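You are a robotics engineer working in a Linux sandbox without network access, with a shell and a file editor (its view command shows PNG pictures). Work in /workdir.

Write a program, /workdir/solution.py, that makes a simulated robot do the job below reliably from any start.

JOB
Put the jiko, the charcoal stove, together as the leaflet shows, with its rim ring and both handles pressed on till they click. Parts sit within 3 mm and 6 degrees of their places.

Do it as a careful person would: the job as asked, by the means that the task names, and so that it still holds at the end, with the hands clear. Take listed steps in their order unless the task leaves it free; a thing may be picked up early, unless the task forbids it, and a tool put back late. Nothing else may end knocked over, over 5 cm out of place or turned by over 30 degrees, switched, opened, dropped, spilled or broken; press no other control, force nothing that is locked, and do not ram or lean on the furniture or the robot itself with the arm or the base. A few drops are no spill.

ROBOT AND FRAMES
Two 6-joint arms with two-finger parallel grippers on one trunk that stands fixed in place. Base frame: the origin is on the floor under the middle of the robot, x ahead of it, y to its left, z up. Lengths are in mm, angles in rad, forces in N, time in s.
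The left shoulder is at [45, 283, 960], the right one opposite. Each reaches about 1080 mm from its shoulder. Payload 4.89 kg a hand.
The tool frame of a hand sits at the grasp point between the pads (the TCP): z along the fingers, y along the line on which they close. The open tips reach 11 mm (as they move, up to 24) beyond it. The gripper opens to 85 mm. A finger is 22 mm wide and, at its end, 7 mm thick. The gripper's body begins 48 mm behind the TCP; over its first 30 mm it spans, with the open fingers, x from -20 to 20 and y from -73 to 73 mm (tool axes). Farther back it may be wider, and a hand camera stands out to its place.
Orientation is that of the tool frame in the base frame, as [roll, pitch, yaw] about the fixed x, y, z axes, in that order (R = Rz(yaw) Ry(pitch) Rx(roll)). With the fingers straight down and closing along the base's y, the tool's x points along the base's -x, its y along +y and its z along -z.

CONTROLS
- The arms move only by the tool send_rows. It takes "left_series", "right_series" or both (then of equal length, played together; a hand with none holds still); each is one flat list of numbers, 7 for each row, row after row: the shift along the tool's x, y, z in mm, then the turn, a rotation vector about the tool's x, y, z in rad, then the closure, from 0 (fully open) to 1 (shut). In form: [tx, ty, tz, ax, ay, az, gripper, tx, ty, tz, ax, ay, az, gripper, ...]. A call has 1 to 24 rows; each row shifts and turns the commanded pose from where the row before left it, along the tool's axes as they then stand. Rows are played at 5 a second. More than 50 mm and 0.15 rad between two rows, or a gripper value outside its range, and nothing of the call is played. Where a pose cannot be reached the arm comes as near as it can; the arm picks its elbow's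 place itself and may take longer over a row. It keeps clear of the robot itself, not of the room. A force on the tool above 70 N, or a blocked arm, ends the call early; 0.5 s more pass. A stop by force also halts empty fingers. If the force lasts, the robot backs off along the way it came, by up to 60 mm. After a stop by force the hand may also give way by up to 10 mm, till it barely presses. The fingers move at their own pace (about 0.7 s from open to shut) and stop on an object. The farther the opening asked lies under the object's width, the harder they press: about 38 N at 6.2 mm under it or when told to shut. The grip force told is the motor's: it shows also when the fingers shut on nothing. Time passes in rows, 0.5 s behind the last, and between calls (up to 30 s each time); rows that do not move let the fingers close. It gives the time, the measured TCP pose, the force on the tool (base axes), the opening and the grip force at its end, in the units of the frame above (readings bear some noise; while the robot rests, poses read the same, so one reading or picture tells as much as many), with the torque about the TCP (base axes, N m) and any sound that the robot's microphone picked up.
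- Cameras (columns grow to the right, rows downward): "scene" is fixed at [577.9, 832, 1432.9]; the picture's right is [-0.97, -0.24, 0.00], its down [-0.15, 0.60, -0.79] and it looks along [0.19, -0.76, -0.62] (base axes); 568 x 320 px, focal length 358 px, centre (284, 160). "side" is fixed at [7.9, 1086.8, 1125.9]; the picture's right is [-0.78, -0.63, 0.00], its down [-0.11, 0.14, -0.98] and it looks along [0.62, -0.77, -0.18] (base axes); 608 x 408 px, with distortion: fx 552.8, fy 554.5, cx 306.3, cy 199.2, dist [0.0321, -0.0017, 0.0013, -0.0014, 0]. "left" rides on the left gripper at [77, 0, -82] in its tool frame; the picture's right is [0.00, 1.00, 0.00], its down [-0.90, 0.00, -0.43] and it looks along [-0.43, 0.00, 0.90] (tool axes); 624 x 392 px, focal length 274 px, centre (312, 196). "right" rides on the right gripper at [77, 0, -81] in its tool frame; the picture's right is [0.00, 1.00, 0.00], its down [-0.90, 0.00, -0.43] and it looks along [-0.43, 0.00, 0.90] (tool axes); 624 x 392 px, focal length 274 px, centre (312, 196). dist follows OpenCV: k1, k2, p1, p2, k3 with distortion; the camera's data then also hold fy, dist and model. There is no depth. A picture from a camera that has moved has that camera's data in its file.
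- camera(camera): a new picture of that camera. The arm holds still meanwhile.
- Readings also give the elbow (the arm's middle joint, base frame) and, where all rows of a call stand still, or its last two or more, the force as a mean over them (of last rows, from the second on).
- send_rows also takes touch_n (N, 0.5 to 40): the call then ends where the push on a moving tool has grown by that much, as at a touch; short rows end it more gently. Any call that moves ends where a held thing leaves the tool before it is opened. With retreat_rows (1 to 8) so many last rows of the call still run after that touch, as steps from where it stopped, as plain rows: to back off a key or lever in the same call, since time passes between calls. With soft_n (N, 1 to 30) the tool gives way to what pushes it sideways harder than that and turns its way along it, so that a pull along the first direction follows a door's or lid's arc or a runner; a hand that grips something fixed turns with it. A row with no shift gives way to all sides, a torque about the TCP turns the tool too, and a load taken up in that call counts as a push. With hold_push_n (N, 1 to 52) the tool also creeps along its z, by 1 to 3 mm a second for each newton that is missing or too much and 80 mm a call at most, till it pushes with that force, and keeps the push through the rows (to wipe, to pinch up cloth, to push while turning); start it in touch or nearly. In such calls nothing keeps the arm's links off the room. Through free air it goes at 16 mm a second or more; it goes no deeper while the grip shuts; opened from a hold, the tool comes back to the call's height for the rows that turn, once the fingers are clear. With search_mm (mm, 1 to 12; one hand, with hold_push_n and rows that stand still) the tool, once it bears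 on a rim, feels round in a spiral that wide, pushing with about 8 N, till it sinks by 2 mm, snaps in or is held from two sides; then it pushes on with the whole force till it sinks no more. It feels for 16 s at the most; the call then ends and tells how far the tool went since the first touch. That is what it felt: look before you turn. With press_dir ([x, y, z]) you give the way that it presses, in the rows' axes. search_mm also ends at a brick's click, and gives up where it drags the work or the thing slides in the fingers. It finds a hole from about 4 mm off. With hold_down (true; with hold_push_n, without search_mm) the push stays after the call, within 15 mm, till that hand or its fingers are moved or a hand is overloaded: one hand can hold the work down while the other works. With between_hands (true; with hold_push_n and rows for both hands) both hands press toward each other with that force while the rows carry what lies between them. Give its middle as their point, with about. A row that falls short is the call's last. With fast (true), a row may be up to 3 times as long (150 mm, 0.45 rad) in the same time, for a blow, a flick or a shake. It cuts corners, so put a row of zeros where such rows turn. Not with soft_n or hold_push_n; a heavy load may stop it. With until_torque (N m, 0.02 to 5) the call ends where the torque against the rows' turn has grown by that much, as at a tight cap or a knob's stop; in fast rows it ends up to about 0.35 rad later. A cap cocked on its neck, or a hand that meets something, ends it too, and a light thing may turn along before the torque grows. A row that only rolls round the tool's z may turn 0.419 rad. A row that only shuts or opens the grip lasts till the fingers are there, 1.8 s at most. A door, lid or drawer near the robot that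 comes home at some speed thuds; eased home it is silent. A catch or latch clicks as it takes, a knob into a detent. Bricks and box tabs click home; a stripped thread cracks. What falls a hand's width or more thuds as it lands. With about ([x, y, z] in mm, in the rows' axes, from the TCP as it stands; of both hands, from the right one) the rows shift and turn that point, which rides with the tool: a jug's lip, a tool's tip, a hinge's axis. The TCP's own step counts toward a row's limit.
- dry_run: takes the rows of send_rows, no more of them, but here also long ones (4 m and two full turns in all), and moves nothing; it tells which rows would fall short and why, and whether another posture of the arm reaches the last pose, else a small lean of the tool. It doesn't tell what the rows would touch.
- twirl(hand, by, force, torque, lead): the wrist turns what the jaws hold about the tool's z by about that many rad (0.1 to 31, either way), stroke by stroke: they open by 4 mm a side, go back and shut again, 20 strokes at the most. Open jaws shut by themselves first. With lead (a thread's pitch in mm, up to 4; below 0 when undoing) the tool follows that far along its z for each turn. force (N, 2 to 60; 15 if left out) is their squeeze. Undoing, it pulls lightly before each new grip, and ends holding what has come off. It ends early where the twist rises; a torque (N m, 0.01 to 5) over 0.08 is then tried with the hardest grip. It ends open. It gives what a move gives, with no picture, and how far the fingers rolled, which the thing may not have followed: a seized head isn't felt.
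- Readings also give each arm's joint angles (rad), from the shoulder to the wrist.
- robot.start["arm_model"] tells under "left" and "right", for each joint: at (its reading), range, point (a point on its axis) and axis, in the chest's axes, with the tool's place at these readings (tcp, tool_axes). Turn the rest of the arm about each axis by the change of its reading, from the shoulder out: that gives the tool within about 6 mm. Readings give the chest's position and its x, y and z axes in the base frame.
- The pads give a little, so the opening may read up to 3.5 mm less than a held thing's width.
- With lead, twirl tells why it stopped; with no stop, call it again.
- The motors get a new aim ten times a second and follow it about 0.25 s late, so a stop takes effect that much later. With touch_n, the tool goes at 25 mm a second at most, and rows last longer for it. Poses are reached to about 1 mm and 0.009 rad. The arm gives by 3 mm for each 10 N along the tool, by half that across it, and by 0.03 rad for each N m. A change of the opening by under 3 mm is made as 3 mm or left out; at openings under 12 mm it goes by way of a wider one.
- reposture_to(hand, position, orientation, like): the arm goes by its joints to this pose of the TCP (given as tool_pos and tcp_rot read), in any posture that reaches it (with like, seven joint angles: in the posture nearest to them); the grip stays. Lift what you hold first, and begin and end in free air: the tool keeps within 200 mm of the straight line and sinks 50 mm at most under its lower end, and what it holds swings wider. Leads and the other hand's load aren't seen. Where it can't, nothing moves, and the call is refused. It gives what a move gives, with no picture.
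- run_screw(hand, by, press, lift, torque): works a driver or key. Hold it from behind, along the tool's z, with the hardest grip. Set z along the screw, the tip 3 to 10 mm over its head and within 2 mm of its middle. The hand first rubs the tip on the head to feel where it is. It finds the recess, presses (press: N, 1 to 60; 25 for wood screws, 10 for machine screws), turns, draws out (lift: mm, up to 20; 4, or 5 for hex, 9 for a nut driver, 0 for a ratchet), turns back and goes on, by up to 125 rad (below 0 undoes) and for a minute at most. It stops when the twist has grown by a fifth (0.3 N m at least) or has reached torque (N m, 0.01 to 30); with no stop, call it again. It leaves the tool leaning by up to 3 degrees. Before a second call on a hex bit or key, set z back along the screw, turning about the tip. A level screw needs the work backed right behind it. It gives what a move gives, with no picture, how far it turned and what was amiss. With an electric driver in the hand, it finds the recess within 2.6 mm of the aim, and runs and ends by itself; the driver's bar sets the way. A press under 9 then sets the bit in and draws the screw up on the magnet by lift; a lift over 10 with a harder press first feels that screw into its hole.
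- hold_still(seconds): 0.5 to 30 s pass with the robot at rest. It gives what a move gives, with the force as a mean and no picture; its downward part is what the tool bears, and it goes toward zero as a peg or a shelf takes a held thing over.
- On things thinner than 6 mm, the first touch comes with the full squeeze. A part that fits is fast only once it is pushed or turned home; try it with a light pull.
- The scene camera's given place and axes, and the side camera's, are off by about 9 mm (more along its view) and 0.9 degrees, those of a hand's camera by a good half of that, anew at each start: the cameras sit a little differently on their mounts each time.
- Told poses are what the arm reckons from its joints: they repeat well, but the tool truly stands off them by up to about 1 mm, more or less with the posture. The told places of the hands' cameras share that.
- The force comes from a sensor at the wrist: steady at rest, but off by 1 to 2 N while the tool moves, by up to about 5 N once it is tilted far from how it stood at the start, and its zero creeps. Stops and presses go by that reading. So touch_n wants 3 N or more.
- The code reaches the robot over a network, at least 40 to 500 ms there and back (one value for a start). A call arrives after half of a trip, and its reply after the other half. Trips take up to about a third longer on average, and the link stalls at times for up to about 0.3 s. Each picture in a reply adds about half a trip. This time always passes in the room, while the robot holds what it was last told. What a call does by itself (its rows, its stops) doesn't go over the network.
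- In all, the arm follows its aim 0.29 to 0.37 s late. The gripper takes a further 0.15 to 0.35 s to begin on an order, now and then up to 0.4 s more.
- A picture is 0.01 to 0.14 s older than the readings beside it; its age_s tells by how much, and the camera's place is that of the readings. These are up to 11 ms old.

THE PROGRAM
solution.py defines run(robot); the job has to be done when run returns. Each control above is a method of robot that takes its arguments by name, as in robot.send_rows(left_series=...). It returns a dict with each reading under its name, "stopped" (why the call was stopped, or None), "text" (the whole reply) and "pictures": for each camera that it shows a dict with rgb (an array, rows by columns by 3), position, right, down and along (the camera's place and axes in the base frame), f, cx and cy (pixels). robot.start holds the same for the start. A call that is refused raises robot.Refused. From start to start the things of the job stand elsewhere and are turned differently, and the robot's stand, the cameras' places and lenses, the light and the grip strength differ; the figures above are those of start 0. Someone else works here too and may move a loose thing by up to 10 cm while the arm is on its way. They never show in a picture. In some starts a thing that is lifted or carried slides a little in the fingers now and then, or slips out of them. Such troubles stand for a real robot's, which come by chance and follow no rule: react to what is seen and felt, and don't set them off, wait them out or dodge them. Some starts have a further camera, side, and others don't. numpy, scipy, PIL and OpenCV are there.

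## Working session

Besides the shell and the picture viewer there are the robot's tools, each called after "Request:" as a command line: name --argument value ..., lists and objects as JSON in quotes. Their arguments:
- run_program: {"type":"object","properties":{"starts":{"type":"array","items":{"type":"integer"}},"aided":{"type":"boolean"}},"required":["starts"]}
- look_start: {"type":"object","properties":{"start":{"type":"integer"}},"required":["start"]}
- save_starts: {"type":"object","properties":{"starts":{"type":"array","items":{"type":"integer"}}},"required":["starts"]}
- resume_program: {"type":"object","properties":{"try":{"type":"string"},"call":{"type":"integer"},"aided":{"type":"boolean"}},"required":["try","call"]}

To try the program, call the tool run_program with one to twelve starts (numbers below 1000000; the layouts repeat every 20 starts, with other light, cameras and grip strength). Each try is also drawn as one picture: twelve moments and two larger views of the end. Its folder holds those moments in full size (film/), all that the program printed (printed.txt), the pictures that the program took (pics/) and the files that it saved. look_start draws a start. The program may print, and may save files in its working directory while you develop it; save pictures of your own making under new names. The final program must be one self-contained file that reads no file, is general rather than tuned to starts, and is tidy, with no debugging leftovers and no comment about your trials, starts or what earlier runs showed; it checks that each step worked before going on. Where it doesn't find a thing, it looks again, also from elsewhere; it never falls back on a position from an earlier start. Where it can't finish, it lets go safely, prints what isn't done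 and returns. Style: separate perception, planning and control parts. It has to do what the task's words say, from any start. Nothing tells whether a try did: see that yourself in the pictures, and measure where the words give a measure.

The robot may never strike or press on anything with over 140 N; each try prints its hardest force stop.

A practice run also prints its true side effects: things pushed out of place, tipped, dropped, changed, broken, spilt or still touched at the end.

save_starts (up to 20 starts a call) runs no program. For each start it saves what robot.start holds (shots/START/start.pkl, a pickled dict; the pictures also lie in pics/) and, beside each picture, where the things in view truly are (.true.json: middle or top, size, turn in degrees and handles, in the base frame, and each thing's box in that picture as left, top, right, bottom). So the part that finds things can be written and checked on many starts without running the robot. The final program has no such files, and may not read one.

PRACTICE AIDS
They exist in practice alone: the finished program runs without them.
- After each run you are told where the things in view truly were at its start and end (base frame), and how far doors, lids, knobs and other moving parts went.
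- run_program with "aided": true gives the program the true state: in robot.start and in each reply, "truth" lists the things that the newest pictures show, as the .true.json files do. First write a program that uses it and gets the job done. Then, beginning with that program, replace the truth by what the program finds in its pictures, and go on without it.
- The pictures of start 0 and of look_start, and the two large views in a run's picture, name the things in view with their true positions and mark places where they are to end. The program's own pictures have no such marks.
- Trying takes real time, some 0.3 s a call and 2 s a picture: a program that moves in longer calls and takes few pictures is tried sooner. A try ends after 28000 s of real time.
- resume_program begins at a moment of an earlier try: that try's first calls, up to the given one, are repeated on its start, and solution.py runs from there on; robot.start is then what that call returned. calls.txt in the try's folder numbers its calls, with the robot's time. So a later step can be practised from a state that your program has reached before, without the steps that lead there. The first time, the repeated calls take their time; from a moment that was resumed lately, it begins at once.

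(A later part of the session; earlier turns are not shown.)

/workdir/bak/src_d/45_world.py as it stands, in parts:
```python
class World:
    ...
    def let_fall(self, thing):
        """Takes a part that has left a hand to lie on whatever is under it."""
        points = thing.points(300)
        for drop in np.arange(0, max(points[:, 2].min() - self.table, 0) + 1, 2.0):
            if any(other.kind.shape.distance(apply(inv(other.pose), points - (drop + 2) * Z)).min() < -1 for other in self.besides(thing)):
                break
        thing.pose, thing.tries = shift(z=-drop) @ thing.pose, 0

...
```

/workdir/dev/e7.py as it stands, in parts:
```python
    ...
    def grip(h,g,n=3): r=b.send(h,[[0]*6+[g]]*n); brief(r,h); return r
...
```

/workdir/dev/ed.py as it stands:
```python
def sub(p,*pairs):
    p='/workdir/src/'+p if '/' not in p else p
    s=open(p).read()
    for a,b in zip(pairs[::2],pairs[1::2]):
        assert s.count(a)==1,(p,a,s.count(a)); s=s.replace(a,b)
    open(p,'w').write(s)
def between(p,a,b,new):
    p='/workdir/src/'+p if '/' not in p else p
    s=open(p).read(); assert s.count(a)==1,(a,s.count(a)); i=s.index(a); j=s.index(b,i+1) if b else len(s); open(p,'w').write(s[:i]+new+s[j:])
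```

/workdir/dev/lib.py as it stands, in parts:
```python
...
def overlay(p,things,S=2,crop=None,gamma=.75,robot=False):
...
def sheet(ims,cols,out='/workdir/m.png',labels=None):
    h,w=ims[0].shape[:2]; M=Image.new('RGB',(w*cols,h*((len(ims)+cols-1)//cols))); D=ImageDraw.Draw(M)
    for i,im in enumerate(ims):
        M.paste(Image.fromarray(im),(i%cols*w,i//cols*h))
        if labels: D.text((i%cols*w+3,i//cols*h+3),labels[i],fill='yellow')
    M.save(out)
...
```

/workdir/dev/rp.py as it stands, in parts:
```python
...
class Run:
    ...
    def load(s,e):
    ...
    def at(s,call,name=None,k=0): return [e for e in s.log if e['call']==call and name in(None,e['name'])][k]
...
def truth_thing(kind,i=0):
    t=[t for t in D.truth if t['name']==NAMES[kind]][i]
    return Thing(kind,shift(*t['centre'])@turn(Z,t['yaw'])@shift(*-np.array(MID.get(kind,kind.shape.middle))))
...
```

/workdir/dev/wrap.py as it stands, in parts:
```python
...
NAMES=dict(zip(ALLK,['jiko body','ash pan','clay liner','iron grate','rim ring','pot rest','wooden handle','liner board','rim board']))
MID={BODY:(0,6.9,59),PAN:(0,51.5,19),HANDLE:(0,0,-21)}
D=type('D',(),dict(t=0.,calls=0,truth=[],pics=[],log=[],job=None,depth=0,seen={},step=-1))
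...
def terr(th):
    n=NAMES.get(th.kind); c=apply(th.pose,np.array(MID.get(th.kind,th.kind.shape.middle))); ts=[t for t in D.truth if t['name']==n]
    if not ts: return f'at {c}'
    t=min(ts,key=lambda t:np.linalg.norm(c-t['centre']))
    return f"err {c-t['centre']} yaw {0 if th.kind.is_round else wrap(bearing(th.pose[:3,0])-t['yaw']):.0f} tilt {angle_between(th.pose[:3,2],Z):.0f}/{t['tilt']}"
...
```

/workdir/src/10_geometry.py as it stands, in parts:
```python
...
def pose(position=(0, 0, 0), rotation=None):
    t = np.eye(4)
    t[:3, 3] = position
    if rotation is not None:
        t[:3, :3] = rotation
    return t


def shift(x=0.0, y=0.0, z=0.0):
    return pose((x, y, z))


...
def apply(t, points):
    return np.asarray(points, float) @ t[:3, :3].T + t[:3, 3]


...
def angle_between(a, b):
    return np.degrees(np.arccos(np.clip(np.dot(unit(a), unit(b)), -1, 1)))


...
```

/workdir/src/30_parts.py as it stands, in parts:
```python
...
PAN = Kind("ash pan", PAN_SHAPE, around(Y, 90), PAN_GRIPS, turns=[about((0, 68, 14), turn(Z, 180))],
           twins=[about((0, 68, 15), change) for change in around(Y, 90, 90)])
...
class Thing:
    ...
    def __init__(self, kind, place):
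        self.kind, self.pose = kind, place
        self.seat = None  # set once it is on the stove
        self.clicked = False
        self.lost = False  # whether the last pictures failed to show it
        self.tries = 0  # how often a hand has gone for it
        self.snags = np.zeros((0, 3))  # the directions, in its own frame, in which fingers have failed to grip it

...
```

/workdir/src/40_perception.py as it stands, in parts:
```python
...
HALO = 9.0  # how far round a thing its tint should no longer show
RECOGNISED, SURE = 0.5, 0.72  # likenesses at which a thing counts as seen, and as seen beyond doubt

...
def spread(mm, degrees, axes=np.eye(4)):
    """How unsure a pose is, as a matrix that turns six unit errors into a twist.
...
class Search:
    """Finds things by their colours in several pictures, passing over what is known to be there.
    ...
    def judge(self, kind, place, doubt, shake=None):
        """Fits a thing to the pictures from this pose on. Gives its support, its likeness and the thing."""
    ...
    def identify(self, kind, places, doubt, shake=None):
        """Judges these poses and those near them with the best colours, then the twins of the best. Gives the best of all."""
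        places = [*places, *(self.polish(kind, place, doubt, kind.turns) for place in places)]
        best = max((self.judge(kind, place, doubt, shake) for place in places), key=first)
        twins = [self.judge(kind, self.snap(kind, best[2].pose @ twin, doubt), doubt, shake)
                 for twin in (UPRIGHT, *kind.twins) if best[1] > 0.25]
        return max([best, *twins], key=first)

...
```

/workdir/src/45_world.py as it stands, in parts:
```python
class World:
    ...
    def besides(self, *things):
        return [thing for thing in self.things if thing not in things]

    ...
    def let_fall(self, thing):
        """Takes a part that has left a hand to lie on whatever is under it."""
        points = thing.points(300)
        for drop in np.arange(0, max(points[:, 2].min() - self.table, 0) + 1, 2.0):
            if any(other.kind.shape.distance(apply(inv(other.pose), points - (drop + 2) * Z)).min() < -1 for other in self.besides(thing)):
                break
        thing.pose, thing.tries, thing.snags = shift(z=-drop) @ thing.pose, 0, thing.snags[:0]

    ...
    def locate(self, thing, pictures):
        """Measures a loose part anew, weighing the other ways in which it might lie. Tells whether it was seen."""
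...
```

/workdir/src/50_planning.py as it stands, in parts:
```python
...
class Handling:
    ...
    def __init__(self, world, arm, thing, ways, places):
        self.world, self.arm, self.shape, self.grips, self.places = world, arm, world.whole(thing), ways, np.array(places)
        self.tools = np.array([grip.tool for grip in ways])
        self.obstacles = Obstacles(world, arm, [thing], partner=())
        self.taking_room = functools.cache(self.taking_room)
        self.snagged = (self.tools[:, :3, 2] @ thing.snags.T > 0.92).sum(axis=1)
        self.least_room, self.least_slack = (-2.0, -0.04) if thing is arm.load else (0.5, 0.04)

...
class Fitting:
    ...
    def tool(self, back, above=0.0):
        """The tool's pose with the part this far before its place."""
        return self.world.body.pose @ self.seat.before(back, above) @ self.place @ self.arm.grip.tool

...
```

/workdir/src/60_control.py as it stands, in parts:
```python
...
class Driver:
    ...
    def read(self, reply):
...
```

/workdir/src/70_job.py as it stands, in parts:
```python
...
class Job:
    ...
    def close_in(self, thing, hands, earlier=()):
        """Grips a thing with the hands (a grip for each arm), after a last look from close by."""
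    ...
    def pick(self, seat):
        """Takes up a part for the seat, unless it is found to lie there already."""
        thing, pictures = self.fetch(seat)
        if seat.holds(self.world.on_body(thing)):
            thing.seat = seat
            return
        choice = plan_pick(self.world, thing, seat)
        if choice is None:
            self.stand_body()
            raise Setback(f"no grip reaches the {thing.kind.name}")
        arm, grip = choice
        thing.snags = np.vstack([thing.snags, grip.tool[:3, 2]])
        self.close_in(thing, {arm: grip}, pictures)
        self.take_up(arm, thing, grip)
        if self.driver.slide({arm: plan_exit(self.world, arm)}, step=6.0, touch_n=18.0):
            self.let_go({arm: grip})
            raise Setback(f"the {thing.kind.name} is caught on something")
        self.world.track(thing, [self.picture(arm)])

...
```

```bash
cd /workdir && python - <<'E'
exec(open('dev/ed.py').read())
sub('30_parts.py','self.snags = np.zeros((0, 3))  #','self.snags = []  #')
sub('45_world.py','thing.pose, thing.tries, thing.snags = shift(z=-drop) @ thing.pose, 0, thing.snags[:0]','thing.pose, thing.tries = shift(z=-drop) @ thing.pose, 0')
sub('50_planning.py','(self.tools[:, :3, 2] @ thing.snags.T > 0.92).sum(axis=1)','sum(self.tools[:, :3, 2] @ snag > 0.92 for snag in thing.snags)')
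sub('70_job.py','''        thing.snags = np.vstack([thing.snags, grip.tool[:3, 2]])
        self.close_in(thing, {arm: grip}, pictures)
''','''        thing.snags.append(grip.tool[:3, 2])
        self.close_in(thing, {arm: grip}, pictures)
        thing.snags.clear()
''')
E
cat > dev/tl.py <<'E'
# replay locate calls: share and error; also with the thing's pose scrambled
exec(open('/workdir/dev/rp.py').read())
k,n=map(int,sys.argv[1:3]); out=[]
def errs(t):
    c=apply(t.pose,np.array(MID.get(t.kind,t.kind.shape.middle))); ts=[u for u in D.truth if u['name']==NAMES[t.kind]]
    if not ts: return 999,0
    u=min(ts,key=lambda u:np.linalg.norm(c-u['centre'])); return np.linalg.norm(c-u['centre']),abs(angle_between(t.pose[:3,2],Z)-u['tilt'])
for f in sorted(glob.glob(f'/workdir/runs/{sys.argv[3]}*/log.pkl'))[k::n]:
    r=Run(f.split('/')[-2]); s=r.dir[-8:]+': '
    for e in r.log:
        if e['name']!='locate': continue
        w,a,ps=r.load(e); t=a[0]; got=[]; acc=w.accept; w.accept=lambda th,tr:(got.append(max(tr,key=first)),acc(th,tr))[1]
        ok=w.locate(*a); d,ang=errs(got[0][2]); bad=d>5 or ang>15
        s+=f"{t.kind.name[-4:]}{got[0][1]*100:.0f}"+(f"/{got[0][0]:.0f}!{e['call']}:{d:.0f},{ang:.0f}!" if bad else '')+' '
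    print(s,flush=True)
E
(python dev/tl.py 0 2 015 & python dev/tl.py 1 2 015; wait)
```

```text
start200:  pan75 iner86 rate96 ring83 rest90 rest92 rest87 ndle88 ndle90 
start202:  pan78 iner90 rate95 rate88 ring76 rest94 rest94 rest94 rest91 rest91 rest92 rest93 rest94 rest92 rest94 
start204:  pan92 iner90 rate99 ring83 rest91 rest87 rest86 rest97 ndle95 ndle93 
start203:  pan85 iner97 rate94 ring73 rest96 rest95 rest97 rest93 rest92 rest96 rest88 rest88 rest90 rest89 rest87 rest89 
start205:  pan81 iner87 rate98 ring88 rest93 rest85 rest92 rest93 ndle90 ndle81 ndle86 ndle86 
start206:  pan81 iner89 rate95 rate82 ring79 rest94 rest79 rest95 rest98 rest98 rest98 rest98 rest98 rest97 rest98 rest97 rest98 rest97 ndle85 ndle83 
start208:  pan58/284!63:5,179!  pan91 iner89 rate97 ring84 rest92 rest90 rest85 ndle88 ndle84 
start207:  pan90  pan87 iner91 rate96 ring82 rest90 rest93 rest92 rest92 rest95 rest74/56!350:5,1! rest95 rest75/32!397:23,31! rest96 rest95 ndle90 ndle89 
start213:  pan78 iner88 rate95 ring89 rest93 rest93 rest96 ndle83 ndle86 
start209:  pan92 iner89 rate93 rate95 ring87 ring91 ring89 rest92 rest90 rest93 ndle85 ndle90 
```

```bash
cd /workdir && sed -i 's/RECOGNISED, SURE = 0.5, 0.72/RECOGNISED, SURE = 0.5, 0.8/' src/40_perception.py && cat > dev/x4.py <<'E'
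exec(open('/workdir/dev/rp.py').read())
r=Run('015_start208'); e=r.at(63,'locate'); w,a,ps=r.load(e); t=a[0]
_j=Search.judge
def j(s,*a,**k):
    o=_j(s,*a,**k); print(f'{o[0]:.0f}/{o[1]:.2f}',terr(o[2])); return o
Search.judge=j
P=t.pose; print(terr(t)); s=Search(ps,w.besides(t),w.table); b=s.identify(PAN,[t.pose],spread(4,6)); tt=truth_thing(PAN); print('truth'); c=s.judge(PAN,tt.pose,spread(2,2))
ims=[]
for p in ps: ims+=[overlay(p,th,3,(t.middle,(800,600)),.7).copy() for th in ([],[b[2]],[c[2]])]
sheet(ims,3)
E
python dev/x4.py
```

```text
err [-0.4  0.4  0.6] yaw 0 tilt 0/0
264/0.79 err [-0.1 -0.6  1.9] yaw 0 tilt 1/0
200/0.80 err [-0.2 -0.7  1.2] yaw 0 tilt 2/0
225/0.80 err [-0.1 -0.6  1.7] yaw 0 tilt 1/0
-inf/0.00 err [ 3.3  4.  -6.3] yaw 64 tilt 85/0
284/0.58 err [-0.7 -1.  -4.4] yaw -180 tilt 179/0
-inf/0.00 err [  0.4  15.3 -14.2] yaw 84 tilt 90/0
truth
241/0.81 err [-0.2 -0.6  1.5] yaw 0 tilt 1/0
```

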